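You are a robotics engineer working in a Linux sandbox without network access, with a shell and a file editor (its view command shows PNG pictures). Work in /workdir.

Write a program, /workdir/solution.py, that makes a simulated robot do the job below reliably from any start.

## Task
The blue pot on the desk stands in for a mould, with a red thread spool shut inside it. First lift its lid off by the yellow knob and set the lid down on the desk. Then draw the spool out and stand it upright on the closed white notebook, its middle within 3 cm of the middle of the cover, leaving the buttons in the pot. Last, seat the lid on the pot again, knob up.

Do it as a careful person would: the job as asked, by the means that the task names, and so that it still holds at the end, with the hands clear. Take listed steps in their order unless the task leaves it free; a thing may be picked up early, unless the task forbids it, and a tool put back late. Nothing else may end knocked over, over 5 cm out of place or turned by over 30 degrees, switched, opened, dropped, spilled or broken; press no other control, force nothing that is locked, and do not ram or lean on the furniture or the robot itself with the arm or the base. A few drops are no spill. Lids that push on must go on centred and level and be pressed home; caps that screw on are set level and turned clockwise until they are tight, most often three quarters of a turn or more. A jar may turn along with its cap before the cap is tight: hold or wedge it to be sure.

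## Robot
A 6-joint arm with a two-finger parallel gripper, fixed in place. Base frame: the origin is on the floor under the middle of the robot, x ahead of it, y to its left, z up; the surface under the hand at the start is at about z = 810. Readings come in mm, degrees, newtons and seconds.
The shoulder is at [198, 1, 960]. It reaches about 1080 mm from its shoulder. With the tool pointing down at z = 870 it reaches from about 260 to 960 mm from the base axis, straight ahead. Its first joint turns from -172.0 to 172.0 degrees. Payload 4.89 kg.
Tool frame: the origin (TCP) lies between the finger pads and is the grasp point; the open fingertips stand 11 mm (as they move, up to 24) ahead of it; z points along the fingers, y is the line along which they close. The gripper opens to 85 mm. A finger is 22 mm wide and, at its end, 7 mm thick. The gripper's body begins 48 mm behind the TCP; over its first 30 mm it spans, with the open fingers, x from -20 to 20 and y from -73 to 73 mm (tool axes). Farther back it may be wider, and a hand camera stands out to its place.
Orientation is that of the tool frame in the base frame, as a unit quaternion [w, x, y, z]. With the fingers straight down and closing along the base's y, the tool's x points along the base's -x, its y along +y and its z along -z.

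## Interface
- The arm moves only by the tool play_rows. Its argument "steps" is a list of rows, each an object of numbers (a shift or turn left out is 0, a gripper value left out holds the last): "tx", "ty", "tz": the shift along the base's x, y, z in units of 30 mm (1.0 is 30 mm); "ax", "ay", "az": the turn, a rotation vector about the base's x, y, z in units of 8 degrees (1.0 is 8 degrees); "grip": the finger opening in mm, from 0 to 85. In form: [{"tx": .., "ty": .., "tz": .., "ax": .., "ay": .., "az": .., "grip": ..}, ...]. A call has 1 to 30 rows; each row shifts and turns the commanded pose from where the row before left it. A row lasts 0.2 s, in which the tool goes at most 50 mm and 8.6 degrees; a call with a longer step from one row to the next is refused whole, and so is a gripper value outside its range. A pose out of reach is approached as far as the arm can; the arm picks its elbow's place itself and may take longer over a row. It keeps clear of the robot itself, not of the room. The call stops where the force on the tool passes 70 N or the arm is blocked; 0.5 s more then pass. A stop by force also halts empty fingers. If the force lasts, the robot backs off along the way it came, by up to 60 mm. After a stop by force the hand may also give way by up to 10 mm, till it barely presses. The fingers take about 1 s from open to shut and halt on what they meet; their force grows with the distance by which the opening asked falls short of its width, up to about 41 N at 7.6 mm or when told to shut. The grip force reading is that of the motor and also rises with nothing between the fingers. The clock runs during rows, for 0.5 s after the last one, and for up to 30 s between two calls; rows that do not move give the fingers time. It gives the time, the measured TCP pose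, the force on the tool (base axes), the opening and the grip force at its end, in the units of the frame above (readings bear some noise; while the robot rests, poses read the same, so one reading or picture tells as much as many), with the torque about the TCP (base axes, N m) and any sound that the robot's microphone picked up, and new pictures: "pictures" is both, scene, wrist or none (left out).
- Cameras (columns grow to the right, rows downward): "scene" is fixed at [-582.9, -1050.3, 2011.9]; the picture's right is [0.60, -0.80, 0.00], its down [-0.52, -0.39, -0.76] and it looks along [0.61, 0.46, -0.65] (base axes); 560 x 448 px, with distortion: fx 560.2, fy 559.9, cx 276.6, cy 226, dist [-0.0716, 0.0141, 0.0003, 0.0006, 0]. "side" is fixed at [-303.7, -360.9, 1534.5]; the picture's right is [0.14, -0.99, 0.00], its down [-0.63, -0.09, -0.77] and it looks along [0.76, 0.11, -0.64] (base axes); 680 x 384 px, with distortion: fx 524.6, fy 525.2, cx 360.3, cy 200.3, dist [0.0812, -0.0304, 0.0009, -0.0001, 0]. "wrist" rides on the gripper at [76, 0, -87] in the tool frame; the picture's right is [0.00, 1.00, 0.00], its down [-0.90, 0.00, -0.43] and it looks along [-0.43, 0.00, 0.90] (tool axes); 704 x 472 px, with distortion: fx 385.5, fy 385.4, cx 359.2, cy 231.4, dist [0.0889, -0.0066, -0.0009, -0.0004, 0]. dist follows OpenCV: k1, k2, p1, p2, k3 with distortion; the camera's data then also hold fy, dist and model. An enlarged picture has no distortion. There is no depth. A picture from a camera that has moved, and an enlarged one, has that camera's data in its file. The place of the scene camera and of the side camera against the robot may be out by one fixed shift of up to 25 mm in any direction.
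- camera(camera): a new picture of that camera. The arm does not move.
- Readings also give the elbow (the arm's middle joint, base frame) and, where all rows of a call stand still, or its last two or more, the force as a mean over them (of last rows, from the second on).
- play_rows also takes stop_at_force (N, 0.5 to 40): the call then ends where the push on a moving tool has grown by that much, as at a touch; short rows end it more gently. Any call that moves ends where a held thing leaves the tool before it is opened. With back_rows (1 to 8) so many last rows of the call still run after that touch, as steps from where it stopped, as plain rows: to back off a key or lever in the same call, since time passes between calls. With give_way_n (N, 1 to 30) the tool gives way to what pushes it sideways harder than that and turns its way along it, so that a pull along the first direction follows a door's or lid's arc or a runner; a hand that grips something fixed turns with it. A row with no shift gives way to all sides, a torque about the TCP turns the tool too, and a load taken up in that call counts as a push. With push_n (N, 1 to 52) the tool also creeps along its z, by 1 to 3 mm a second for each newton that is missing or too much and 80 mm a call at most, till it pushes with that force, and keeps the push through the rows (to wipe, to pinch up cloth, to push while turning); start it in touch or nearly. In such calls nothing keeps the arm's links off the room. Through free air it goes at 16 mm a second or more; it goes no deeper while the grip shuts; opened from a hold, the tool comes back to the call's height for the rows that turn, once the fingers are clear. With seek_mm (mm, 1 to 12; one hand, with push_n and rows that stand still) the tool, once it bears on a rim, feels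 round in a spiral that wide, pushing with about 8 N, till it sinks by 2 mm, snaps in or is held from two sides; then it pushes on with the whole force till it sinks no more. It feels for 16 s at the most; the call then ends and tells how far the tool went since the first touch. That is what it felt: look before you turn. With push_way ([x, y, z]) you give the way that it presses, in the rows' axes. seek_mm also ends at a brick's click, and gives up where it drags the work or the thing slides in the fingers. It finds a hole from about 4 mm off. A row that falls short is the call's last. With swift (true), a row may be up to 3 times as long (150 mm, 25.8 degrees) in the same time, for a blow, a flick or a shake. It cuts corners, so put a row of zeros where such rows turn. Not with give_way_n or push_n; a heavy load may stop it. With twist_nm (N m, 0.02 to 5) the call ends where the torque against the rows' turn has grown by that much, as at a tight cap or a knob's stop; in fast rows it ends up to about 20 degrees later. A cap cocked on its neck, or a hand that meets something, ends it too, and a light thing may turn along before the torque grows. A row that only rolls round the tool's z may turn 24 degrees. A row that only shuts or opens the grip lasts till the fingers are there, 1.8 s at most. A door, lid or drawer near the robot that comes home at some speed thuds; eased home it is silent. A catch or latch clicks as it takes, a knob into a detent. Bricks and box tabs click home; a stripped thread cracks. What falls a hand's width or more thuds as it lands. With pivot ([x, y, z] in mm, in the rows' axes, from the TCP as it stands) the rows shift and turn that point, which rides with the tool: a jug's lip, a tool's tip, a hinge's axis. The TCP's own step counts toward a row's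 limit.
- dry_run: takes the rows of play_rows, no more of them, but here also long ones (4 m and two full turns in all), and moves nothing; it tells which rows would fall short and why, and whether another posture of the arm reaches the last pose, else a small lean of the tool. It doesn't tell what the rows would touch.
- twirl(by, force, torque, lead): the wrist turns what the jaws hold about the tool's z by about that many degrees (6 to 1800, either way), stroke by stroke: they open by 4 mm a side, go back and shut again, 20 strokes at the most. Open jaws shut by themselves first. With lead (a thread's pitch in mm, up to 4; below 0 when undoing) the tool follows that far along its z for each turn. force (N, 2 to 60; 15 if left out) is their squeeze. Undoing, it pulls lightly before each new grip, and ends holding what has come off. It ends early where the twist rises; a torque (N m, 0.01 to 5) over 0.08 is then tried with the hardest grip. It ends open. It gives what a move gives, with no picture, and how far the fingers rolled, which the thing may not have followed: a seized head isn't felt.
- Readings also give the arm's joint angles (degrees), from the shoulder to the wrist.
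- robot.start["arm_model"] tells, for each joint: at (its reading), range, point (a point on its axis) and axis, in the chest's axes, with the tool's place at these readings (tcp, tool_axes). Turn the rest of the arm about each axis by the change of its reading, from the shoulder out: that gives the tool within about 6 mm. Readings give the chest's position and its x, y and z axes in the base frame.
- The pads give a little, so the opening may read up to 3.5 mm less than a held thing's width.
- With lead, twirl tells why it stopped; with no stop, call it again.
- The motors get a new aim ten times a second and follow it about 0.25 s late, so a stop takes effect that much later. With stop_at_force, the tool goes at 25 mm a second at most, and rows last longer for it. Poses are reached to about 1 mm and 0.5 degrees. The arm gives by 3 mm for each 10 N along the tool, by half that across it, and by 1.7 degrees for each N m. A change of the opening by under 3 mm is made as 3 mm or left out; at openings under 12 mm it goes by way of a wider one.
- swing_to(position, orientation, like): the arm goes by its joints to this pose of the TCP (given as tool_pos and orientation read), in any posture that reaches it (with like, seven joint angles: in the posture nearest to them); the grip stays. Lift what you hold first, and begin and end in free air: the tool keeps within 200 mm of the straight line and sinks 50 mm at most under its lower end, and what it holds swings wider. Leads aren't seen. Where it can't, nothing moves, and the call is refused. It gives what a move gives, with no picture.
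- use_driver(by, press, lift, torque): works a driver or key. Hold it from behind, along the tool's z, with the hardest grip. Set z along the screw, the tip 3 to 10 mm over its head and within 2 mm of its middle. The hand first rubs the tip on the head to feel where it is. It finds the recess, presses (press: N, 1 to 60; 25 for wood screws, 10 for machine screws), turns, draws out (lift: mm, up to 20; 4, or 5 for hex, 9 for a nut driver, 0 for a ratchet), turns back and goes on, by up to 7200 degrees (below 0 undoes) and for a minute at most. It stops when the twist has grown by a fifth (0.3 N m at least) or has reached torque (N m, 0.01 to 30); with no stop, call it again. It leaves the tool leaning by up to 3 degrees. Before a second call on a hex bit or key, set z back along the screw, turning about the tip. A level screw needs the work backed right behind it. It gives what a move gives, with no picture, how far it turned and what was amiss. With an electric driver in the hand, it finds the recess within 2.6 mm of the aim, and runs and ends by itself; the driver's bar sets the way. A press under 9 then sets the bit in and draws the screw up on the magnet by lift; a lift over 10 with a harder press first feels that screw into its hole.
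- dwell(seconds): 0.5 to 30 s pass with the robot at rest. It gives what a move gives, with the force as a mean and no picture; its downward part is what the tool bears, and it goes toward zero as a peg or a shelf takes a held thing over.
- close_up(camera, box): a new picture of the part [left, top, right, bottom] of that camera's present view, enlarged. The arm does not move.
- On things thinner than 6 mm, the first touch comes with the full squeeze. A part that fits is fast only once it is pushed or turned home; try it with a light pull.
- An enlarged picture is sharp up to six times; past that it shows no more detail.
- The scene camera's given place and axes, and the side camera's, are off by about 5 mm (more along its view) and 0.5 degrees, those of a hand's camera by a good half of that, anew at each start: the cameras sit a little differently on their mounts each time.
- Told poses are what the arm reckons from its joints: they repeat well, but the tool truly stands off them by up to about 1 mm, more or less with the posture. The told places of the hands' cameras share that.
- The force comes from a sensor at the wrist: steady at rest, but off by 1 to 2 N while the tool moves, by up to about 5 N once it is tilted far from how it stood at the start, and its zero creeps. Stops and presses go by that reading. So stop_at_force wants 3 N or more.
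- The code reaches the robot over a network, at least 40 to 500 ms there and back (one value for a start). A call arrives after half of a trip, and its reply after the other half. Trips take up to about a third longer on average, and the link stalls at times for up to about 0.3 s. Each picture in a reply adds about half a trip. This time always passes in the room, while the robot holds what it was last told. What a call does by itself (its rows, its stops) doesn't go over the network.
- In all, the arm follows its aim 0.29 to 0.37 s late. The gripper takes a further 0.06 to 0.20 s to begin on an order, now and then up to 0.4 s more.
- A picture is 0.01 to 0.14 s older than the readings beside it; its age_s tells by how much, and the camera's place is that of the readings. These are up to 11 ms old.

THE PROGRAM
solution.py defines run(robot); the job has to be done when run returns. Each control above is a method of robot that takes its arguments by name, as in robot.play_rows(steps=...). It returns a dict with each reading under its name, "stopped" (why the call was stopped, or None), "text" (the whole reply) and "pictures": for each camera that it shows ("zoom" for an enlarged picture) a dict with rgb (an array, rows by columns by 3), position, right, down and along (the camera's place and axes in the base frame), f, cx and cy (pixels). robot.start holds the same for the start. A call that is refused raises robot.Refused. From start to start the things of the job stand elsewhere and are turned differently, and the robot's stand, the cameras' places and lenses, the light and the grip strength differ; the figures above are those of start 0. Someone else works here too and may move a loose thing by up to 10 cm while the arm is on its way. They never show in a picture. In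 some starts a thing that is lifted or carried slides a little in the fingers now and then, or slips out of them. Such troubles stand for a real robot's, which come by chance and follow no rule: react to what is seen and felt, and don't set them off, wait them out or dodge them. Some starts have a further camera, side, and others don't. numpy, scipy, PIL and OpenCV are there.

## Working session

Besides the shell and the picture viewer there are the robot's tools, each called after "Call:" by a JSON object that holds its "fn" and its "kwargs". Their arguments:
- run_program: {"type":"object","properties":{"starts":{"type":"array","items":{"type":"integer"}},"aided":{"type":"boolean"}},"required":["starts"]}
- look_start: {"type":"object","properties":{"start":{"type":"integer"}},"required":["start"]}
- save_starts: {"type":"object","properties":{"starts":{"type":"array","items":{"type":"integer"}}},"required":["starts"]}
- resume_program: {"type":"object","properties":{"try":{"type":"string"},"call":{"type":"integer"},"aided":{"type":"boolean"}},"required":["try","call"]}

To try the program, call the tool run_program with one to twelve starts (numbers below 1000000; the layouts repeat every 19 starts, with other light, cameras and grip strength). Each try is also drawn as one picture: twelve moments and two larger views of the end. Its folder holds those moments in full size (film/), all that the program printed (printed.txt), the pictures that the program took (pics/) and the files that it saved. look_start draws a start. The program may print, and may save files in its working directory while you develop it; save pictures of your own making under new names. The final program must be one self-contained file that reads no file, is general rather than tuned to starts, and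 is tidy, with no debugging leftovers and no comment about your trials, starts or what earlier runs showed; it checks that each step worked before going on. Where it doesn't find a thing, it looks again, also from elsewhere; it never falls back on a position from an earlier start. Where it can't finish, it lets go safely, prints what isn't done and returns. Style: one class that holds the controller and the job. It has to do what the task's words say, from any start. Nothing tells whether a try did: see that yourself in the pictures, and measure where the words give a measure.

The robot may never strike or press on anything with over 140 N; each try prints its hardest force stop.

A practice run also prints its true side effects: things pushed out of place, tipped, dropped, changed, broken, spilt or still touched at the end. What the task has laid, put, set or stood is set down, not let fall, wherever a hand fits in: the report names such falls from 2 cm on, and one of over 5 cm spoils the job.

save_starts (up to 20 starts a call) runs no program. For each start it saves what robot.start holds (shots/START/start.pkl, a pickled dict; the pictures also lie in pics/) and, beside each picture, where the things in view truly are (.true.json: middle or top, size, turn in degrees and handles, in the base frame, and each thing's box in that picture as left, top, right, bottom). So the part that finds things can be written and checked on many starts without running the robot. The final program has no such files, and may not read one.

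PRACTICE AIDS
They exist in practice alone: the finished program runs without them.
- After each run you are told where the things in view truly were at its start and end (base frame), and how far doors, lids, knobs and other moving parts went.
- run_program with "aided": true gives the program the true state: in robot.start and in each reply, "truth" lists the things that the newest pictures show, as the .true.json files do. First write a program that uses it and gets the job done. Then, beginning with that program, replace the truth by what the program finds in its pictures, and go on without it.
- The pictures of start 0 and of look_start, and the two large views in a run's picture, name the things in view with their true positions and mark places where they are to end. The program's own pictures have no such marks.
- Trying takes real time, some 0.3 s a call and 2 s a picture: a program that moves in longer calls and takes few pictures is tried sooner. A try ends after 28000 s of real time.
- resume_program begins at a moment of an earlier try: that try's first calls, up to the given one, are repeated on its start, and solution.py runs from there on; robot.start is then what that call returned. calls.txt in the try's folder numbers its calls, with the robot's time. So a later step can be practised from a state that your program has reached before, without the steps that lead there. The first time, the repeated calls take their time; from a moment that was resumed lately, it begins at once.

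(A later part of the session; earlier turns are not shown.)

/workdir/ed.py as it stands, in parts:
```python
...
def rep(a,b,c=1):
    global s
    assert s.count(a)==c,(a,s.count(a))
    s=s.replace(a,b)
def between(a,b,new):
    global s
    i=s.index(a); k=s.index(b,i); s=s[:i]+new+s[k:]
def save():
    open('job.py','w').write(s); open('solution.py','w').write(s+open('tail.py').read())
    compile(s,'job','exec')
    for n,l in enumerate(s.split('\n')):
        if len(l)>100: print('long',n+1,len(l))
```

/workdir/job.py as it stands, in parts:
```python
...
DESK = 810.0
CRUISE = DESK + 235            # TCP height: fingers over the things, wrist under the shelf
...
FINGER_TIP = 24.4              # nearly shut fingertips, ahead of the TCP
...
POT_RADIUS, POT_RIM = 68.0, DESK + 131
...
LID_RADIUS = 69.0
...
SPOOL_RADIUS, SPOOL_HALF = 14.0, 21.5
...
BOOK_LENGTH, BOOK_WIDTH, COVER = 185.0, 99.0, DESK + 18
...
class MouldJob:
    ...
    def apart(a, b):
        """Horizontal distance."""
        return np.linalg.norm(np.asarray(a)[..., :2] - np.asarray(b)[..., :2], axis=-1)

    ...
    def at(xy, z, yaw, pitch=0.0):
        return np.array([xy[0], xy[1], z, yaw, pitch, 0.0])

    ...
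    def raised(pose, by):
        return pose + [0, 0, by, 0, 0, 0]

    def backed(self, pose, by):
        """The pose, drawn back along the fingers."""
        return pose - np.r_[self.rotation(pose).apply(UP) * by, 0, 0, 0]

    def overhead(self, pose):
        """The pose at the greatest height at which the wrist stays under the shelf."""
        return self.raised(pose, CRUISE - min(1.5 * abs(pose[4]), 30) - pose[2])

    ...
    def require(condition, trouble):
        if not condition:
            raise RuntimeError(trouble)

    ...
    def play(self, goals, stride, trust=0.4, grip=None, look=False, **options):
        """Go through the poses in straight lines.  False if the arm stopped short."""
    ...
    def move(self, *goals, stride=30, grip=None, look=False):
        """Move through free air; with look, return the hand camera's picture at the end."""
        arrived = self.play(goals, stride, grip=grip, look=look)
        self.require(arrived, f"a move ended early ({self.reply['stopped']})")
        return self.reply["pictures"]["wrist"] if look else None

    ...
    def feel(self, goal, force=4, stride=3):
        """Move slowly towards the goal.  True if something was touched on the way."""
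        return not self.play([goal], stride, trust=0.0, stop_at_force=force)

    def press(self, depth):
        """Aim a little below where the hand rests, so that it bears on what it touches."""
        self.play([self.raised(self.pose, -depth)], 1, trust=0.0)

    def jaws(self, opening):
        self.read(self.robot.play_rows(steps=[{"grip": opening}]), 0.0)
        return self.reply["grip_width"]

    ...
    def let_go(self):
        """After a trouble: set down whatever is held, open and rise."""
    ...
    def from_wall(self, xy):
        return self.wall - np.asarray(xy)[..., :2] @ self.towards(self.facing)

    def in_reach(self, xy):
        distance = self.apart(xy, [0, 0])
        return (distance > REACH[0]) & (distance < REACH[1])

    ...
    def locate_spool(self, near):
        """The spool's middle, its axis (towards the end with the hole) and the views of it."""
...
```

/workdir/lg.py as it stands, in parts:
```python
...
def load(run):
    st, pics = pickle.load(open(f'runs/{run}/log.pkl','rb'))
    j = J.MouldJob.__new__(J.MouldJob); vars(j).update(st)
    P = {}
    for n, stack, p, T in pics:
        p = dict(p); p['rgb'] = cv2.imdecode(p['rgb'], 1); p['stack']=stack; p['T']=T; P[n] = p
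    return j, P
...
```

```bash
cd /workdir && sed -n 800,1200p job.py; cat tail.py ed.py exp_head.py
```

```text
        self.require(not self.feel(hover, force=6, stride=5), "the hand did not fit into the pot")
        yaw, floor = self.deepest_yaw(hover)
        route = self.route(self.at(place, POT_RIM + 66, yaw), goal, SPOOL_LOAD)
        self.move(self.at(place, self.pose[2], yaw))
        self.move(self.at(place, floor + 2, yaw), stride=2)
        self.press(3)
        self.require(self.jaws(26) > 26.9, "the fingers did not close on the spool")
        self.held = True
        self.move(self.raised(self.pose, 12), *route, stride=45)
        self.require(self.reply["grip_width"] > 26.6, "the spool did not come along")
        return True

    def spool_grasp(self, middle, yaw, pitch=0.0):
        """The pose that holds a spool with the fingertips just short of what it lies on."""
        across, along = np.abs(self.towards(pitch))[::-1]
        depth = (SPOOL_RADIUS - 2.5 - 11 * across) / along
        return self.backed(self.at(middle, middle[2], yaw, pitch), FINGER_TIP - depth)

    def grasp_cost(self, pose, opening, support):
        """The crowding at a grasp and on the way in; infinite beyond the wrist's turn."""
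        if abs(pose[3] - self.heading(pose)) > 140:
            return np.inf
        return sum(self.crowding(self.backed(pose, by), opening, margin=3, support=support)
                   for by in (0, 45))

    def take_spool(self, grasp, opening, middle, axis):
        """Grip the spool where it stands or lies, and lift it a little."""
        picture = self.travel(self.backed(grasp, 45), grip=opening, look=True)
        self.require(self.thread_misfit([picture], middle)(middle, axis) < 0.45,
                     "the spool is no longer where it was")
        if self.feel(grasp, force=5, stride=5):
            self.require(np.linalg.norm((self.measured - grasp)[:3]) < 6,
                         "the fingers met something beside the spool")
            self.move(self.backed(self.pose, 2))
        self.require(opening - 20 < self.jaws(0) < opening - 5,
                     "the fingers did not close on the spool")
        self.held = True
        self.move(self.backed(self.pose, 20), stride=10)

    def swing(self, middle, heading, angle, support):
        """The roomier of the two ways to tip a spool up by that angle: cost, grasp and end."""
        plans = []
        for turn, sign in ((0, 1), (180, -1)):
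            yaw = self.facing + self.wrap(heading + turn - self.facing)
            grasp = self.spool_grasp(middle, yaw, sign * angle / 2)
            end = self.spool_grasp(np.r_[middle[:2], support + SPOOL_HALF], yaw, -sign * angle / 2)
            plans.append((sum(self.grasp_cost(pose, 40, support) for pose in (grasp, end)),
                          grasp, end))
        return min(plans, key=lambda plan: plan[0])

    def choose_bench(self, near):
        """The crowding at, and the place of, a bare patch where a spool can be tipped up."""
        fit = (self.room() > 45) & self.in_reach(self.cells) & (self.from_wall(self.cells) > 130)
        fit &= self.apart(self.cells, self.lid) > LID_RADIUS + 45
        places = self.cells[::8, ::8][fit[::8, ::8]]
        self.require(len(places), "no free patch of desk was found for the spool")
        options = []
        for place in sorted(places, key=lambda place: self.apart(place, near)):
            middle = np.r_[place, DESK + SPOOL_RADIUS]
            costs = {heading: self.swing(middle, heading, 90, DESK)[0]
                     for heading in (self.facing - 90, self.facing + 90)}
            options.append((max(costs.values()), middle))
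            if options[-1][0] == 0:
                break
        return min(options, key=lambda option: option[0])

    def right_spool(self, middle, axis):
        """One move towards standing a fallen spool: tip it up, or lay it where there's room."""
        elevation = np.degrees(np.arcsin(axis[2]))
        extent = SPOOL_HALF * abs(axis[2]) + SPOOL_RADIUS * np.hypot(*axis[:2])
        support = max(middle[2] - extent, DESK)
        headings = self.facing + np.arange(0, 360, 30) if elevation < -60 else [self.heading(axis)]
        cost, grasp, end = min((self.swing(middle, heading, min(90 - elevation, 90), support)
                                for heading in headings), key=lambda plan: plan[0])
        bench_cost, bench = self.choose_bench(middle)
        tried = self.failed_grasps
        if cost < bench_cost + 3 and not -60 < elevation < -6 and "swing" not in tried:
            tried.add("swing")
            self.take_spool(grasp, 40, middle, axis)
            self.move(self.raised(grasp, 24), self.raised(end, 20))
            self.touch_down(end[2] - 16)
        else:
            options = [(self.grasp_cost(grasp, opening, support) + abs(pitch) / 10, (turn, pitch),
                        grasp, opening)
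                       for turn, opening in ((0, 40), (180, 40), (90, 55), (270, 55))
                       for pitch in (0, -15, 15, -30, 30)
                       for yaw in [self.facing + self.wrap(self.heading(axis) + turn - self.facing)]
                       for grasp in [self.spool_grasp(middle, yaw, pitch)]
                       if (turn, pitch) not in tried and (opening == 40 or elevation > -60)]
            _, (turn, pitch), grasp, opening = min(options, key=lambda option: option[0])
            tried.add((turn, pitch))
            if elevation < -60:
                bench[2] = DESK + SPOOL_HALF
            yaws = [self.facing + self.wrap(side + turn) for side in (-90, 90)]
            yaw = min((yaw for yaw in yaws if abs(yaw - self.facing) < 100),
                      key=lambda yaw: abs(yaw - grasp[3]))
            end = self.spool_grasp(bench, yaw, pitch)
            self.take_spool(grasp, opening, middle, axis)
            self.carry(self.raised(end, 20), SPOOL_LOAD * [1, 1, 0.4, 1.5])
            self.touch_down(end[2] - 10)
        self.release()
        tried.clear()
        return self.pose[:2] + 45 * self.rotation(self.pose).apply(UP)[:2]

    def fetch_spool(self):
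        """Find the spool on the desk, stand it up if it has fallen, and take it from above."""
        pictures = self.survey()
        self.find_notebook(pictures, self.book, 150)
        places = [place for picture in pictures for place in self.threads_in(picture)
                  if self.apart(place, self.pot) > POT_RADIUS - 15]
        self.require(places, "the spool was not found")
        near = min(places, key=lambda place: self.apart(places, place).sum())
        for _ in range(8):
            middle, axis, views = self.locate_spool(near)
            self.map_desk(pictures + views)
            self.heights[self.apart(self.cells, middle) < SPOOL_RADIUS + 4] = DESK
            self.note_things()
            if axis[2] > 0.95:
                support = middle[2] - SPOOL_HALF
                yaw = self.roomiest_yaw(middle, middle[2] + 13, 40, support)
                self.take_spool(self.spool_grasp(middle, yaw), 40, middle, axis)
                return
            near = self.right_spool(middle, axis)
        raise RuntimeError("the spool could not be stood up")

    def over_notebook(self, overlap):
        """The pose that holds the spool, by that much of its top, just over the cover's middle."""
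        rest = COVER + 2 * SPOOL_HALF - overlap + FINGER_TIP
        return self.at(self.book, rest + 16, self.roomiest_yaw(self.book, rest, 45, COVER))

    def put_on_notebook(self, overlap):
        """Stand the held spool on the cover's middle, following the notebook if it has moved."""
        for _ in range(3):
            self.find_notebook([self.look()], self.book, 110)
            if self.apart(self.book, self.pose) < 8:
                break
            self.note_things()
            self.carry(self.over_notebook(overlap), SPOOL_LOAD - [0, 0, overlap - PINCH, 0])
        self.touch_down(COVER + 2 * SPOOL_HALF - overlap + FINGER_TIP - 28)
        self.release()

    # ------------------------------------------------------------------ the steps

    def search_knob(self):
        """The seated knob's rough place, from any camera, with the arm at one place or another."""
        names = [name for name in ("wrist", "side", "scene") if name in self.robot.start["pictures"]]
        bearings = self.heading(self.home) + np.array([0, 30, 60, 90, -30])
        for station in [self.home] + [self.at(420 * self.towards(b), CRUISE, b) for b in bearings]:
            self.travel(station, grip=85)
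            knob = self.rough_knob((self.robot.camera(camera=name)["pictures"][name]
                                    for name in names), KNOB_SEATED)
            if knob is not None:
                return knob
        raise RuntimeError("the pot was not found")

    def find_things(self):
        """Find the pot, calibrate the hand's camera on its knob, and map the desk."""
        self.mount = np.zeros(6)
        knob = self.search_knob()
        yaw = self.heading(knob)
        first = self.travel(self.at(knob[:2] - 110 * self.towards(yaw), CRUISE, yaw), look=True)
        knob = self.rough_knob([first], KNOB_SEATED)
        self.require(knob is not None, "the knob was not seen from close by")
        knob = self.rough_knob([self.move(self.at(knob, CRUISE, yaw), look=True)], KNOB_SEATED)
        self.require(knob is not None, "the knob was not seen from above")
        views = [self.move(self.at(knob, z, yaw + turn), look=True)
                 for z, turn in ((CRUISE, -75), (CRUISE, 75), (CRUISE, 0), (CRUISE - 30, 0))]
        self.require(self.calibrate(views), "the views of the knob did not agree")
        views = [first] + views[:3]
        self.learn_desk_colour(views)
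        self.wall = None
        self.map_desk(views)
        self.require(self.find_notebook(self.survey(views), self.pot, 600),
                     "the notebook was not found")
        self.choose_parking()

    def open_pot(self):
        """Lift the lid by its knob and set it down on the desk."""
        tilt = self.find_lid()
        if tilt < 3 and abs(self.lid[2] - KNOB_SEATED) < 3 and self.apart(self.lid, self.pot) > 8:
            self.pot = self.lid[:2]
            self.find_notebook(self.survey(), self.book, 150)
            self.choose_parking()
            self.find_lid()
        self.take_lid()
        self.park_lid()
        seen = self.lid_in(self.look())
        self.require(seen is not None, "the lid was not seen on the desk")
        self.lid, tilt = seen
        if tilt > 4 or self.lid[2] > DESK + LID_FOOT + 6:
            self.bare &= self.apart(self.cells, self.parking) > 40
            self.choose_parking()
            raise RuntimeError("the lid does not lie flat on the desk")

    def stand_spool(self):
        """Take the spool, out of the pot or from wherever it is, and stand it on the notebook."""
        if not self.find_notebook([self.view(self.book, self.facing)], self.book, 110):
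            self.require(self.find_notebook(self.survey(), self.pot, 600), "the notebook is gone")
        if self.draw_spool():
            self.put_on_notebook(PINCH)
        else:
            self.fetch_spool()
            self.put_on_notebook(FULL_GRIP)
        self.check_spool()

    def check_spool(self):
        middle, axis, pictures = self.locate_spool(self.book)
        self.require(self.find_notebook(pictures, self.book, 110),
                     "the notebook was not seen under the spool")
        self.require(axis[2] > 0.95, "the spool does not stand upright")
        self.require(self.apart(middle, self.book) < 20, "the spool is off the middle of the cover")

    def close_pot(self):
        """Seat the lid on the pot."""
        if self.lid[2] > POT_RIM:
            self.open_pot()
        self.find_open_pot()
        if self.find_lid() > 4:
            self.open_pot()
            self.find_lid()
        edge_at_rest = self.take_lid()
        self.note_things(lid=False)
        rest = KNOB_SEATED + KNOB_GRIP
        self.lid = np.r_[(self.pose[:2] + self.pot) / 2, DESK + LID_FOOT]
        picture = self.carry(self.at(self.pot, rest + 16, self.facing), LID_LOAD)
        self.lid = np.r_[self.pot, KNOB_SEATED]
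        edge = self.edge_in_hand(picture)
        if edge is None or self.apart(edge, edge_at_rest) > 7 or not self.pot_is_below(picture):
            self.park_lid()
            raise RuntimeError("the lid and the pot are not in line")
        for _ in range(3):
            slid = self.rotation(self.measured).apply(edge - edge_at_rest)
            self.move(self.raised(self.pose, max(rest + 6 - self.pose[2], 0)),
                      self.at(self.pot - slid[:2], rest + 8, self.facing))
            if self.touch_down(rest - 8) < rest + 5:
                self.press(2.5)
            edge = self.edge_in_hand(self.look())
            if edge is None:
                break
            slid = self.rotation(self.measured).apply(edge - edge_at_rest)
            if self.apart(self.measured[:3] + slid, self.pot) < 1.6:
                break
        self.release()
        seen = self.lid_in(self.look())
        self.require(seen is not None, "the lid was not seen on the pot")
        self.lid, tilt = seen
        self.require(tilt < 2.5 and abs(self.lid[2] - KNOB_SEATED) < 2.2
                     and self.apart(self.lid, self.pot) < 3, "the lid is not seated")

    def pot_is_below(self, picture):
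        """With the lid held over the pot's place, no blue may show beside the lid."""
        cells = self.grid(self.pot, 170, 2)
        blue = self.from_above(picture, self.mask(picture, "blue"), cells,
                               self.pose[2] - KNOB_GRIP - LID_EDGE)
        return blue[self.apart(cells, self.pot) > LID_RADIUS + 9].sum() < 60

    def attempt(self, step, tries):
        """Do a step, starting it afresh after each trouble.  False if it never worked."""
        for _ in range(tries):
            try:
                step()
                return True
            except Exception as trouble:
                print(f"{step.__name__.replace('_', ' ')}: {trouble}")
                self.let_go()
        return False

    def run(self):
        steps = [(self.find_things, 4, "finding the things"),
                 (self.open_pot, 6, "setting the lid on the desk"),
                 (self.stand_spool, 8, "standing the spool on the notebook"),
                 (self.close_pot, 7, "seating the lid")]
        for index, (step, tries, _) in enumerate(steps):
            if not self.attempt(step, tries):
                print("Not done:", ", ".join(name for _, _, name in steps[index:]))
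                return
        if not self.attempt(self.check_spool, 2):
            if not all(self.attempt(step, 4) for step in
                       (self.open_pot, self.stand_spool, self.close_pot)):
                print("Not done: the spool was disturbed and could not be put right")
                return
        self.move(self.overhead(self.pose))
        print("Done: the spool stands on the notebook and the lid is seated.")


def run(robot):
    MouldJob(robot).run()


# ---- development logging only
import sys as _sys, pickle as _pickle, traceback as _tb, time as _time
_np = np
class _Proxy:
    def __init__(s, r):
        s.r = r; s.start = r.start; s.Refused = r.Refused; s.f = open('log.txt', 'w'); s.n = 0; s.T = {}; s.pics = []
    def w(s, *a):
        print(*a, file=s.f, flush=True)
    def __getattr__(s, name):
        def call(**k):
            out = getattr(s.r, name)(**k); s.n += 1
            fr = _sys._getframe(1); st = []
            while fr and fr.f_code.co_name not in ('attempt', 'run'):
                st.append(fr.f_code.co_name); fr = fr.f_back
            st = [x for x in st[::-1] if x not in ('play', 'move', '<genexpr>', '<listcomp>')]
            ch = []
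            for t in out.get('truth') or []:
                n = t['name']
                if 'centre' not in t or 'tissue' in n or 'button' in n or 'swab' == n[-4:] or 'key' in n: continue
                o = s.T.get(n)
                if (o is None and n in ('thread spool', 'pot', 'notebook')) or o is not None and (np.abs(np.subtract(o['centre'], t['centre'])).max() > 1.2 or abs(o.get('tilt', 0) - t.get('tilt', 0)) > 1.5):
                    ch.append(f"{n}{[int(x) for x in t['centre']]}y{t.get('yaw')}t{t.get('tilt')}"); s.T[n] = t
                s.T.setdefault(n, t)
            extra = [x for x in out['text'].split('\n') if x.split(':')[0] not in out and 'picture' not in x]
            if name == 'dry_run': s.w(s.n, 'dry', out['text'][:300]); return out
            q = out.get('orientation'); ang = ''
            if q is not None:
                ang = np.round((Rotation.from_quat(np.roll(q, -1)) * FINGERS_DOWN.inv()).as_euler('ZYX', degrees=True)[:2]).astype(int).tolist()
            s.w(s.n, f"t{out.get('clock', 0):.0f}", '>'.join(st[-3:]), out.get('tool_pos'), ang, 'Fz', out.get('ft_force', [0, 0, 0])[2], 'g', out.get('grip_width'), (out.get('stopped') or '')[:40], *ch, *[e[:60] for e in extra])
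            for c, p in (out.get('pictures') or {}).items():
                s.pics.append((s.n, '>'.join(st[-3:]), {**p, 'rgb': cv2.imencode('.png', p['rgb'])[1]}, {n: t for n, t in ((t['name'], t) for t in out.get('truth') or [])}))
            return out
        return call
def _watch(name, px):
    f = getattr(MouldJob, name)
    def g(self, *a, **k):
        t0 = _time.process_time()
        try: r = f(self, *a, **k)
        except Exception as e:
            if not getattr(e, 'seen', 0):
                px.w('   !!', name, repr(e)[:150] if isinstance(e, RuntimeError) else _tb.format_exc()); e.seen = 1
            raise
        if name not in _STEPS:
            show = r[:2] if name == 'locate_spool' else r
            with np.printoptions(precision=1, suppress=True, linewidth=200):
                px.w('   ..', name, ' '.join(str(np.round(x, 2 if name == 'locate_spool' else 1)) if x is not None else 'None' for x in (show if isinstance(show, tuple) else [show])))
        return r
    g.__name__ = name
    setattr(MouldJob, name, g)
_STEPS = ('find_things', 'open_pot', 'stand_spool', 'close_pot', 'check_spool')
def run(robot):
    px = _Proxy(robot)
    for n in _STEPS + ('lid_in', 'circle_in', 'notebook_in', 'spool_top_in', 'deepest_yaw', 'locate_spool', 'choose_bench'): _watch(n, px)
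    job = MouldJob(px)
    try: _main(job)
    finally:
        st = {k: v for k, v in vars(job).items() if k not in ('robot', 'reply')}
        _pickle.dump((st, px.pics), open('log.pkl', 'wb'))
def _main(job): job.run()
s=open('job.py').read()
def rep(a,b,c=1):
    global s
    assert s.count(a)==c,(a,s.count(a))
    s=s.replace(a,b)
def between(a,b,new):
    global s
    i=s.index(a); k=s.index(b,i); s=s[:i]+new+s[k:]
def save():
    open('job.py','w').write(s); open('solution.py','w').write(s+open('tail.py').read())
    compile(s,'job','exec')
    for n,l in enumerate(s.split('\n')):
        if len(l)>100: print('long',n+1,len(l))

def _restore(job, run):
    st, _ = _pickle.load(open(f'/workdir/runs/{run}/log.pkl', 'rb'))
    for k in ('mount','lid_radius','pot','lid','book','parking','desk_colour','facing','wall','cells','heights','bare','things'):
        setattr(job, k, st[k])
    job.pose[3] = job.wrap(job.pose[3]); job.measured[3] = job.pose[3]
def _T(job, name):
    for t in job.reply.get('truth') or []:
        if t['name'] == name: return t
def _say(job, *a):
    with np.printoptions(precision=1, suppress=True, linewidth=200):
        job.robot.w('#', *a)
def _rest(job):
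    job.read(job.robot.play_rows(steps=[{}, {}, {}]), 0.0)
    return job.reply['ft_force']
```

```bash
cd /workdir && grep -n -i -E "notebook|locate|thread|!!" runs/012_start19/log.txt | cut -c1-220 | head -40; cat tab.py; cat lg.py; ls runs | tail -30
```

```text
1:1 t1 find_things>search_knob>travel [445.7, -181.0, 1133.2] [0, 0] Fz -0.3 g 85.1  notebook[538, -283, 819]y-129.0t0 pot[444, -390, 875]y-135.0t0
13:   .. notebook_in [ 538.8 -281.8  141. ]
32:25 t56 stand_spool>view>travel [538.8, -281.4, 1045.0] [-45, 0] Fz 0.3 g 85.1  thread spool[444, -390, 839]y-135.0t0
33:   .. notebook_in [ 536.8 -283.8  141. ]
54:42 t87 stand_spool>draw_spool>jaws [445.0, -389.4, 876.8] [-58, 0] Fz -0.1 g 28.0  thread spool[445, -390, 837]y-135.0t1
55:43 t89 g>stand_spool>draw_spool [445.3, -389.8, 1009.6] [-58, 0] Fz -0.7 g 28.0  thread spool[445, -390, 969]y-135.0t1
56:44 t92 stand_spool>put_on_notebook>carry [536.6, -284.0, 904.1] [-59, 0] Fz 0.0 g 28.0  thread spool[537, -284, 864]y-136.0t1
57:   .. notebook_in [ 536.8 -283.8  141. ]
58:45 t94 put_on_notebook>touch_down>feel [537.0, -284.2, 890.4] [-59, 0] Fz 0.3 g 28.0 stopped in row 7: the force on the tool  thread spool[537, -284, 850]y-136.0t1
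59:46 t96 put_on_notebook>release>jaws [537.0, -284.2, 890.5] [-59, 0] Fz 0.5 g 44.0 
60:47 t97 stand_spool>put_on_notebook>release [536.6, -283.7, 935.4] [-59, 0] Fz -0.3 g 44.0 
61:48 t100 locate_spool>view>travel [486.9, -234.6, 1044.7] [-45, 0] Fz -0.3 g 85.1 
62:49 t103 locate_spool>view>travel [560.7, -216.2, 1045.3] [-110, 0] Fz -0.4 g 85.1 
63:50 t108 locate_spool>view>travel [472.3, -306.8, 1044.6] [20, 0] Fz 0.3 g 85.1 
66:   .. locate_spool [ 538.  -283.8  849.5] [0. 0. 1.]
67:   .. notebook_in [ 538.8 -281.8  141. ]
82:60 t128 g>close_pot>carry [444.8, -389.4, 1004.5] [-45, 0] Fz -0.1 g 22.4  pot lid[444, -389, 976]y-135.0t0 thread spool[519, -293, 850]y-138.0t0
93:68 t139 locate_spool>view>travel [489.0, -232.1, 1043.9] [-45, 0] Fz -0.2 g 85.1 
94:69 t142 locate_spool>view>travel [542.0, -225.3, 1044.7] [-110, 0] Fz 0.4 g 85.1 
95:70 t147 locate_spool>view>travel [453.4, -315.2, 1045.3] [21, 0] Fz -0.2 g 85.1 
98:   .. locate_spool [ 519.7 -292.6  849.5] [0. 0. 1.]
99:   .. notebook_in [ 536.8 -283.8  141. ]
import re,glob,sys
for f in sorted(sum([glob.glob(f'runs/{p}*/log.txt') for p in sys.argv[1:]],[])):
    L=open(f).read().split('\n'); out=[]; on=False; lid=[]
    for l in L:
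        m=re.search(r'\[([-\d.]+), ([-\d.]+), ([-\d.]+)\] \[[^]]*\] Fz (\S+) g (\S+)',l)
        if not m: continue
        x,y,z,F,g=map(float,m.groups())
        k=re.search(r'pot lid\[(\d+), (-?\d+), (\d+)\]y(\S+?)t(\d+)',l)
        if k and 'carry' in l: lid.append(f"{float(k.group(3))-z:.0f}/y{float(k.group(4)):.0f}/t{k.group(5)}")
        if 'draw_spool>jaws' in l and not out: on=True; out.append(f'z{z} g{g}'); continue
        if on:
            k=re.search(r'thread spool\[(\d+), (-?\d+), (\d+)\]y(\S+?)t(\d+)',l)
            out.append(f"g{g} "+(f"d{float(k.group(3))-z:.0f} t{k.group(5)}" if k else '')+(' LOST' if 'left' in l else ''))
            if 'touch_down' in l or 'left' in l: on=False
    print(f.split('/')[1][2:],' | '.join(out),'  lid',*lid)
import pickle, cv2, numpy as np, importlib, job as J
def load(run):
    st, pics = pickle.load(open(f'runs/{run}/log.pkl','rb'))
    j = J.MouldJob.__new__(J.MouldJob); vars(j).update(st)
    P = {}
    for n, stack, p, T in pics:
        p = dict(p); p['rgb'] = cv2.imdecode(p['rgb'], 1); p['stack']=stack; p['T']=T; P[n] = p
    return j, P
def mapimg(j, H, marks=()):
    im = cv2.applyColorMap(np.clip((H-810)*255/190,0,255).astype(np.uint8), cv2.COLORMAP_JET)
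    im[H<=810] = 255
    im = cv2.resize(im, None, fx=2, fy=2, interpolation=cv2.INTER_NEAREST)
    for m in marks:
        c = ((np.array(m[:2]) - j.cells[0,0])/J.CELL*2).astype(int)
        cv2.circle(im, tuple(c.tolist()), 6, (255,0,255), 2)
    return im[::-1]
011_start17
011_start18
011_start2
011_start3
011_start4
011_start5
011_start6
011_start7
011_start8
011_start9
012_start19
012_start20
012_start21
012_start22
012_start23
012_start24
012_start25
012_start26
012_start27
012_start28
012_start29
012_start30
013_start20
013_start24
013_start26
013_start6
014_start26
015_start26
016_start22
017_start26
```

```bash
cd /workdir && sed -n 66,100p runs/012_start19/log.txt | cut -c1-220; ls runs/012_start19 runs/012_start19/film; cat runs/012_start19/printed.txt
```

```text
   .. locate_spool [ 538.  -283.8  849.5] [0. 0. 1.]
   .. notebook_in [ 538.8 -281.8  141. ]
51 t112 find_open_pot>view>travel [445.3, -390.2, 1045.1] [-45, 0] Fz 0.0 g 85.1 
   .. circle_in [ 445.8 -389. ]
52 t115 find_lid>view>travel [673.9, -197.6, 1044.6] [-45, 0] Fz 0.1 g 85.1 
   .. lid_in [ 673.4 -198.2  843.7] 0.3
53 t117 close_pot>find_lid>travel [673.7, -198.1, 893.2] [-45, 0] Fz -0.4 g 45.1 
   .. lid_in [ 673.5 -198.5  849. ] 0.3
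54 t0 close_pot>find_lid>look None  Fz 0 g None 
   .. lid_in [ 673.1 -198.6  849.4] 0.2
55 t119 g>close_pot>take_lid [672.6, -198.3, 893.9] [-45, 0] Fz 0.3 g 45.1 
56 t121 close_pot>take_lid>feel [672.7, -198.7, 863.9] [-45, 0] Fz 0.7 g 45.1 
57 t0 close_pot>take_lid>look None  Fz 0 g None 
   .. circle_in [ 673.9 -198.6]
58 t123 close_pot>take_lid>jaws [672.7, -198.7, 864.1] [-45, 0] Fz 0.3 g 22.4 
59 t124 g>close_pot>take_lid [673.3, -198.1, 879.9] [-45, 0] Fz -1.0 g 22.4  pot lid[673, -198, 851]y-135.0t0
60 t128 g>close_pot>carry [444.8, -389.4, 1004.5] [-45, 0] Fz -0.1 g 22.4  pot lid[444, -389, 976]y-135.0t0 thread spool[519, -293, 850]y-138.0t0
   .. circle_in [ 445.6 -389.8]
61 t130 g>close_pot [446.1, -388.9, 997.1] [-45, 0] Fz 0.0 g 22.4  pot lid[445, -389, 968]y-135.0t0
62 t132 close_pot>touch_down>feel [446.2, -389.2, 989.0] [-45, 0] Fz 0.4 g 22.4 stopped in row 6: the force on the tool  pot lid[446, -389, 960]y-135.0t0
63 t133 g>close_pot>press [446.2, -389.3, 988.9] [-45, 0] Fz 4.7 g 22.4 
64 t0 g>close_pot>look None  Fz 0 g None 
   .. circle_in [ 447.  -389.7]
65 t135 close_pot>release>jaws [446.3, -389.2, 989.0] [-45, 0] Fz -0.1 g 38.9 
66 t136 g>close_pot>release [445.9, -388.8, 1031.8] [-45, 0] Fz -0.4 g 38.9 
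67 t0 g>close_pot>look None  Fz 0 g None 
   .. lid_in [ 446.7 -388.9  973.6] 0.2
68 t139 locate_spool>view>travel [489.0, -232.1, 1043.9] [-45, 0] Fz -0.2 g 85.1 
69 t142 locate_spool>view>travel [542.0, -225.3, 1044.7] [-110, 0] Fz 0.4 g 85.1 
70 t147 locate_spool>view>travel [453.4, -315.2, 1045.3] [21, 0] Fz -0.2 g 85.1 
   .. hole_evidence 0.6
   .. hole_evidence 0.0
   .. locate_spool [ 519.7 -292.6  849.5] [0. 0. 1.]
   .. notebook_in [ 536.8 -283.8  141. ]
71 t149  [453.5, -315.2, 1045.2] [20, 0] Fz -0.4 g 85.1 
runs/012_start19:
calls.txt
film
film.png
log.pkl
log.txt
pics
printed.txt
solution.py

runs/012_start19/film:
00_0s.png
01_14s.png
02_27s.png
03_41s.png
04_53s.png
05_66s.png
06_78s.png
07_92s.png
08_103s.png
09_119s.png
10_136s.png
11_149s.png
Done: the spool stands on the notebook and the lid is seated.
```

```bash
cd /workdir && python3 tab.py 011 012 013 | cut -c1-200; grep -h -A12 "spool_top_in" runs/013_start26/log.txt | cut -c1-200 | head -60
```

```text
1_start12 z877.6 g28.1 | g28.1 d-40 t1 | g28.1 d-40 t1 | g28.1 d-40 t0   lid -29/y-135/t0 -28/y-135/t0
1_start16 z877.3 g27.6 | g27.6 d-40 t1 | g27.6 d-41 t1 | g27.6 d-42 t1   lid -29/y-135/t0 -28/y-139/t3
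1_start17 z877.7 g28.0 | g28.0 d-39 t1 | g27.6 d-42 t0 | g27.6 d-42 t0   lid -30/y0/t0 -29/y0/t0
1_start18 z877.6 g27.9 | g27.5 d-40 t1 | g27.5 d-40 t1 | g27.5 d-40 t0   lid -27/y-137/t3 -29/y-137/t0
1_start2 z877.9 g27.9 | g27.9 d-39 t1 | g27.5 d-41 t0 | g27.5 d-42 t0   lid -28/y-134/t3 -28/y-133/t0
1_start3    lid
1_start4 z877.1 g27.6 | g27.6 d-39 t1 | g27.6 d-39 t2 | g27.6 d-38 t2   lid -28/y-136/t0 -28/y-136/t0
1_start5 z878.3 g27.6 | g27.6 d-40 t1 | g27.6 d-42 t1 | g27.6 d-43 t0   lid -30/y-135/t0 -29/y-134/t0
1_start6 z877.6 g27.9 | g27.9 d-40 t1 | g27.9 d-40 t1 | g26.5 d-116 t90 LOST   lid -28/y-135/t0 -28/y-134/t0
1_start7 z877.9 g28.0 | g27.5 d-42 t0 | g27.5 d-42 t0 | g27.5 d-42 t0   lid -29/y-137/t2 -29/y-138/t0
1_start8 z877.6 g28.0 | g28.0 d-40 t1 | g28.0 d-40 t1 | g28.0 d-40 t1   lid -30/y-135/t0 -29/y-135/t0
1_start9 z877.3 g27.6 | g27.6 d-40 t1 | g27.6 d-40 t0 | g27.6 d-40 t0   lid -29/y-135/t0 -28/y-135/t0
2_start19 z876.8 g28.0 | g28.0 d-41 t1 | g28.0 d-40 t1 | g28.0 d-40 t1   lid -28/y-135/t0 -28/y-135/t0
2_start20 z877.0 g27.6 | g26.4 d-132 t0 LOST   lid -29/y-135/t0
2_start21 z877.1 g27.6 | g27.6 d-39 t0 | g27.6 d-39 t1 | g27.6 d-40 t1   lid -28/y-135/t0 -29/y-135/t0
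2_start22 z877.6 g27.6 | g27.6 d-40 t1 | g27.6 d-40 t1 | g27.6 d-40 t0   lid -29/y-135/t0 -28/y-135/t0
2_start23 z878.0 g28.1 | g28.1 d-41 t1 | g28.1 d-40 t0 | g27.6 d-40 t0   lid -29/y-135/t0 -30/y-135/t0
2_start24 z878.2 g28.1 | g28.1 d-40 t1 | g25.7 d-182 t86 LOST   lid -29/y-139/t0
2_start25 z878.4 g28.2 | g28.2 d-41 t1 | g28.2 d-41 t1 | g28.2 d-40 t0   lid -30/y-135/t0 -29/y-135/t0
2_start26 z877.2 g27.6 | g24.1 d-179 t94 LOST   lid -29/y-135/t0
2_start27 z877.6 g27.6 | g27.6 d-40 t1 | g27.6 d-41 t1 | g27.6 d-41 t1 | g27.6 d-42 t0   lid -28/y-138/t2 -28/y-139/t2
2_start28 z877.4 g28.0 | g28.0 d-40 t1 | g28.0 d-40 t1 | g28.0 d-40 t0   lid -29/y-135/t0 -28/y-135/t0
2_start29 z876.9 g27.9 | g27.9 d-39 t1 | g27.9 d-39 t1 | g27.9 d-40 t1 | g27.9 d-39 t0   lid -29/y-135/t0 -28/y-135/t0
2_start30 z877.1 g27.5 | g27.5 d-40 t1 | g27.5 d-40 t1 | g27.5 d-40 t1   lid -28/y-135/t0 -28/y-135/t0
3_start20 z876.2 g27.6 | g27.6 d-38 t1 | g27.6 d-36 t0   lid -29/y-132/t2 -30/y-132/t0
3_start24 z877.6 g28.1 | g28.1 d-40 t1 | g28.1 d-41 t1   lid -29/y-135/t0 -28/y-139/t0
3_start26 z878.0 g27.3 | g26.2  LOST   lid -29/y-135/t1 -28/y-135/t0
3_start6 z877.8 g27.9 | g27.9 d-40 t1 | g27.9 d-40 t0   lid -29/y-135/t0 -30/y-137/t0
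   .. spool_top_in [ 408.8 -425.4]
28 t63 g>stand_spool>draw_spool [407.9, -425.8, 980.4] [-105, 0] Fz 0.2 g 33.6 
29 t67 stand_spool>draw_spool>feel [408.6, -426.2, 890.3] [-105, 0] Fz 0.3 g 33.6 
30 t68 draw_spool>g>deepest_yaw [408.6, -426.1, 890.4] [-105, 0] Fz 0.3 g 33.6 
31 t71 g>deepest_yaw>feel [408.5, -426.4, 880.2] [-105, 0] Fz 0.6 g 33.6 stopped in row 13: the force on the tool
32 t72 draw_spool>g>deepest_yaw [408.7, -426.3, 886.4] [-105, 0] Fz -0.3 g 33.6 
33 t73 draw_spool>g>deepest_yaw [408.8, -426.4, 886.5] [-97, 0] Fz -0.2 g 33.6 
34 t75 g>deepest_yaw>feel [408.3, -426.3, 881.6] [-97, 0] Fz 0.2 g 33.6 stopped in row 7: the force on the tool 
35 t76 draw_spool>g>deepest_yaw [408.5, -426.1, 886.5] [-97, 0] Fz -0.5 g 33.6 
36 t77 draw_spool>g>deepest_yaw [408.6, -426.9, 886.8] [-114, 0] Fz 0.1 g 33.6 
37 t80 g>deepest_yaw>feel [408.6, -427.1, 880.1] [-114, 0] Fz 0.4 g 33.6 stopped in row 9: the force on the tool 
38 t81 draw_spool>g>deepest_yaw [408.3, -426.2, 886.1] [-114, 0] Fz -0.7 g 33.6 
   .. deepest_yaw -109.5 878.3
--
   .. spool_top_in [ 409.3 -424.9]
49 t101 g>stand_spool>draw_spool [408.8, -426.1, 980.4] [-105, 0] Fz 0.3 g 33.9 
50 t106 stand_spool>draw_spool>feel [408.8, -426.1, 889.7] [-105, 0] Fz 0.4 g 33.9 
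51 t106 draw_spool>g>deepest_yaw [408.8, -426.0, 889.8] [-105, 0] Fz 0.4 g 33.9 
52 t110 g>deepest_yaw>feel [408.8, -425.9, 880.3] [-105, 0] Fz 0.8 g 33.9 stopped in row 12: the force on the tool
53 t110 draw_spool>g>deepest_yaw [408.7, -425.8, 886.4] [-105, 0] Fz -0.8 g 33.9 
54 t112 draw_spool>g>deepest_yaw [410.1, -425.9, 886.4] [-97, 0] Fz -0.3 g 33.9 
55 t114 g>deepest_yaw>feel [409.5, -425.8, 881.8] [-97, 0] Fz 0.1 g 33.9 stopped in row 7: the force on the tool 
56 t115 draw_spool>g>deepest_yaw [409.5, -425.7, 886.0] [-97, 0] Fz -0.5 g 33.9 
57 t116 draw_spool>g>deepest_yaw [409.0, -425.8, 886.4] [-113, 0] Fz -0.3 g 33.9 
58 t118 g>deepest_yaw>feel [409.2, -426.2, 880.0] [-114, 0] Fz 0.7 g 33.9 stopped in row 9: the force on the tool 
59 t119 draw_spool>g>deepest_yaw [409.0, -426.1, 886.3] [-114, 0] Fz -0.8 g 33.9 
   .. deepest_yaw -109.7 878.4
--
   .. spool_top_in [ 409.3 -424.3]
70 t140 g>stand_spool>draw_spool [409.4, -425.1, 980.0] [-105, 0] Fz 0.1 g 33.9 
71 t144 stand_spool>draw_spool>feel [409.4, -425.3, 891.3] [-105, 0] Fz 0.0 g 33.9 
72 t145 draw_spool>g>deepest_yaw [409.4, -425.3, 891.4] [-105, 0] Fz -0.1 g 33.9 
73 t148 g>deepest_yaw>feel [409.4, -425.6, 880.3] [-105, 0] Fz 0.6 g 33.9 stopped in row 14: the force on the tool
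74 t149 draw_spool>g>deepest_yaw [409.6, -425.2, 886.3] [-105, 0] Fz -0.1 g 33.9 
75 t150 draw_spool>g>deepest_yaw [409.7, -425.4, 886.5] [-96, 0] Fz -0.6 g 33.9 
76 t152 g>deepest_yaw>feel [409.4, -425.6, 881.8] [-97, 0] Fz 0.3 g 33.9 stopped in row 8: the force on the tool 
77 t153 draw_spool>g>deepest_yaw [409.7, -425.4, 886.3] [-97, 0] Fz -0.8 g 33.9 
78 t155 draw_spool>g>deepest_yaw [409.7, -425.4, 886.4] [-114, 0] Fz -0.2 g 33.9 
79 t157 g>deepest_yaw>feel [409.7, -425.5, 880.1] [-114, 0] Fz 0.3 g 33.9 stopped in row 9: the force on the tool 
80 t158 draw_spool>g>deepest_yaw [409.6, -425.4, 886.2] [-114, 0] Fz -0.5 g 33.9 
   .. deepest_yaw -109.7 878.4
```

```bash
cd /workdir && cat > p1.py <<'EOF'
from ed import rep, between, save
rep('''        self.held = False
        self.failed_grasps = set()
        self.pot = self.lid = self.book = self.parking = None
''','''        self.held = 0                  # the least opening at which the load is still in the hand
        self.failed_grasps = set()
        self.pot = self.lid = self.spool = self.book = self.parking = None
''')
between('''    def holding(self):''','''    def touch_down''','''    def grip(self, opening, least, most):
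        """Close the fingers on a thing whose width lies between the two limits."""
        self.require(least < self.jaws(opening) < most, "the fingers did not close on the thing")
        self.held = least

    def holding(self):
        if "left the tool" in (self.reply["stopped"] or "") or self.reply["grip_width"] < self.held:
            self.held = 0
        return self.held > 0

''')
rep('''        self.jaws(min(self.reply["grip_width"] + 16, 85))
        self.held = False
''','''        self.jaws(min(self.reply["grip_width"] + 16, 85))
        self.held = 0
''')
between('''    def let_go(self):''','''    # ------------------------------------------------------------------ camera geometry''','''    def let_go(self):
        """After a trouble: set down whatever is held, open and rise."""
        in_pot = self.pot is not None and self.apart(self.pose, self.pot) < POT_RADIUS
        if self.holding():
            self.feel(self.raised(self.pose, DESK + FINGER_TIP - self.pose[2]), stride=5)
        if self.held or not in_pot:    # a hand that opens wide within the rim wedges in it
            self.jaws(min(self.reply["grip_width"] + (3 if in_pot else 16), 85))
        self.held = 0
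        if self.pose[2] < CRUISE - 60:
            self.play([self.backed(self.pose, 30)], 15)
        self.play([self.overhead(self.pose), self.at(self.pose, CRUISE, self.pose[3])], 30)

''')
rep('''        self.require(19 < self.jaws(0) < 26, "the fingers did not close on the knob")
        self.held = True
''','''        self.grip(0, 18, 26)
''')
rep('''        self.require(opening - 20 < self.jaws(0) < opening - 5,
                     "the fingers did not close on the spool")
        self.held = True
''','''        self.grip(0, opening - 20, opening - 5)
''')
rep('''        self.move(self.at(place, floor + 2, yaw), stride=2)
        self.press(3)
        self.require(self.jaws(26) > 26.9, "the fingers did not close on the spool")
        self.held = True
        self.move(self.raised(self.pose, 12), *route, stride=45)
        self.require(self.reply["grip_width"] > 26.6, "the spool did not come along")
''','''        self.move(self.at(place, floor + 1, yaw), stride=2)
        self.jaws(30.5)                # the knuckles draw in, and the hand can sink further
        self.press(4)
        self.grip(26, 26.7, 30)
        self.move(self.raised(self.pose, 12), *route, stride=45)
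        self.require(self.holding(), "the spool did not come along")
''')
rep('''        self.things[from_pot < POT_RADIUS] = POT_RIM
''','''        self.things[from_pot < POT_RADIUS] = POT_RIM
        if self.spool is not None:
            self.things[self.apart(self.cells, self.spool) < 50] = COVER + 2 * SPOOL_HALF + 5
''')
rep('''        middle, axis, pictures = self.locate_spool(self.book)
        self.require(self.find''','''        middle, axis, pictures = self.locate_spool(self.book)
        self.spool = middle
        self.require(self.find''')
rep('''        """Take the spool, out of the pot or from wherever it is, and stand it on the notebook."""
''','''        """Take the spool, out of the pot or from wherever it is, and stand it on the notebook."""
        self.spool = None
''')
rep('''        fit = (room > LID_RADIUS + 5) & (self.from_wall(self.cells) > 100) & self.in_reach(self.cells)
''','''        fit = (room > LID_RADIUS + 5) & (self.from_wall(self.cells) > 100)
        fit &= self.in_reach(self.cells)
''')
rep('''        names = [name for name in ("wrist", "side", "scene") if name in self.robot.start["pictures"]]
''','''        names = sorted(self.robot.start["pictures"], reverse=True)     # wrist, side, scene
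''')
save()
EOF
python3 p1.py; python3 - <<'EOF'
import pickle,glob
for f in sorted(glob.glob('/workdir/shots/*/start.pkl'))[:6]:
    print(f, list(pickle.load(open(f,'rb'))['pictures']))
EOF
```

```text
/workdir/shots/0/start.pkl ['scene', 'wrist', 'side']
/workdir/shots/1/start.pkl ['scene', 'wrist', 'side']
/workdir/shots/10/start.pkl ['scene', 'wrist', 'side']
/workdir/shots/11/start.pkl ['scene', 'wrist', 'side']
/workdir/shots/12/start.pkl ['scene', 'wrist', 'side']
/workdir/shots/13/start.pkl ['scene', 'wrist', 'side']
```

```bash
cd /workdir && python3 - <<'EOF'
from ed import rep, save
rep("self.apart(self.cells, self.spool) < 50]","self.apart(self.cells, self.spool) < 90]")
save()
EOF
```

```text
(no output)
```

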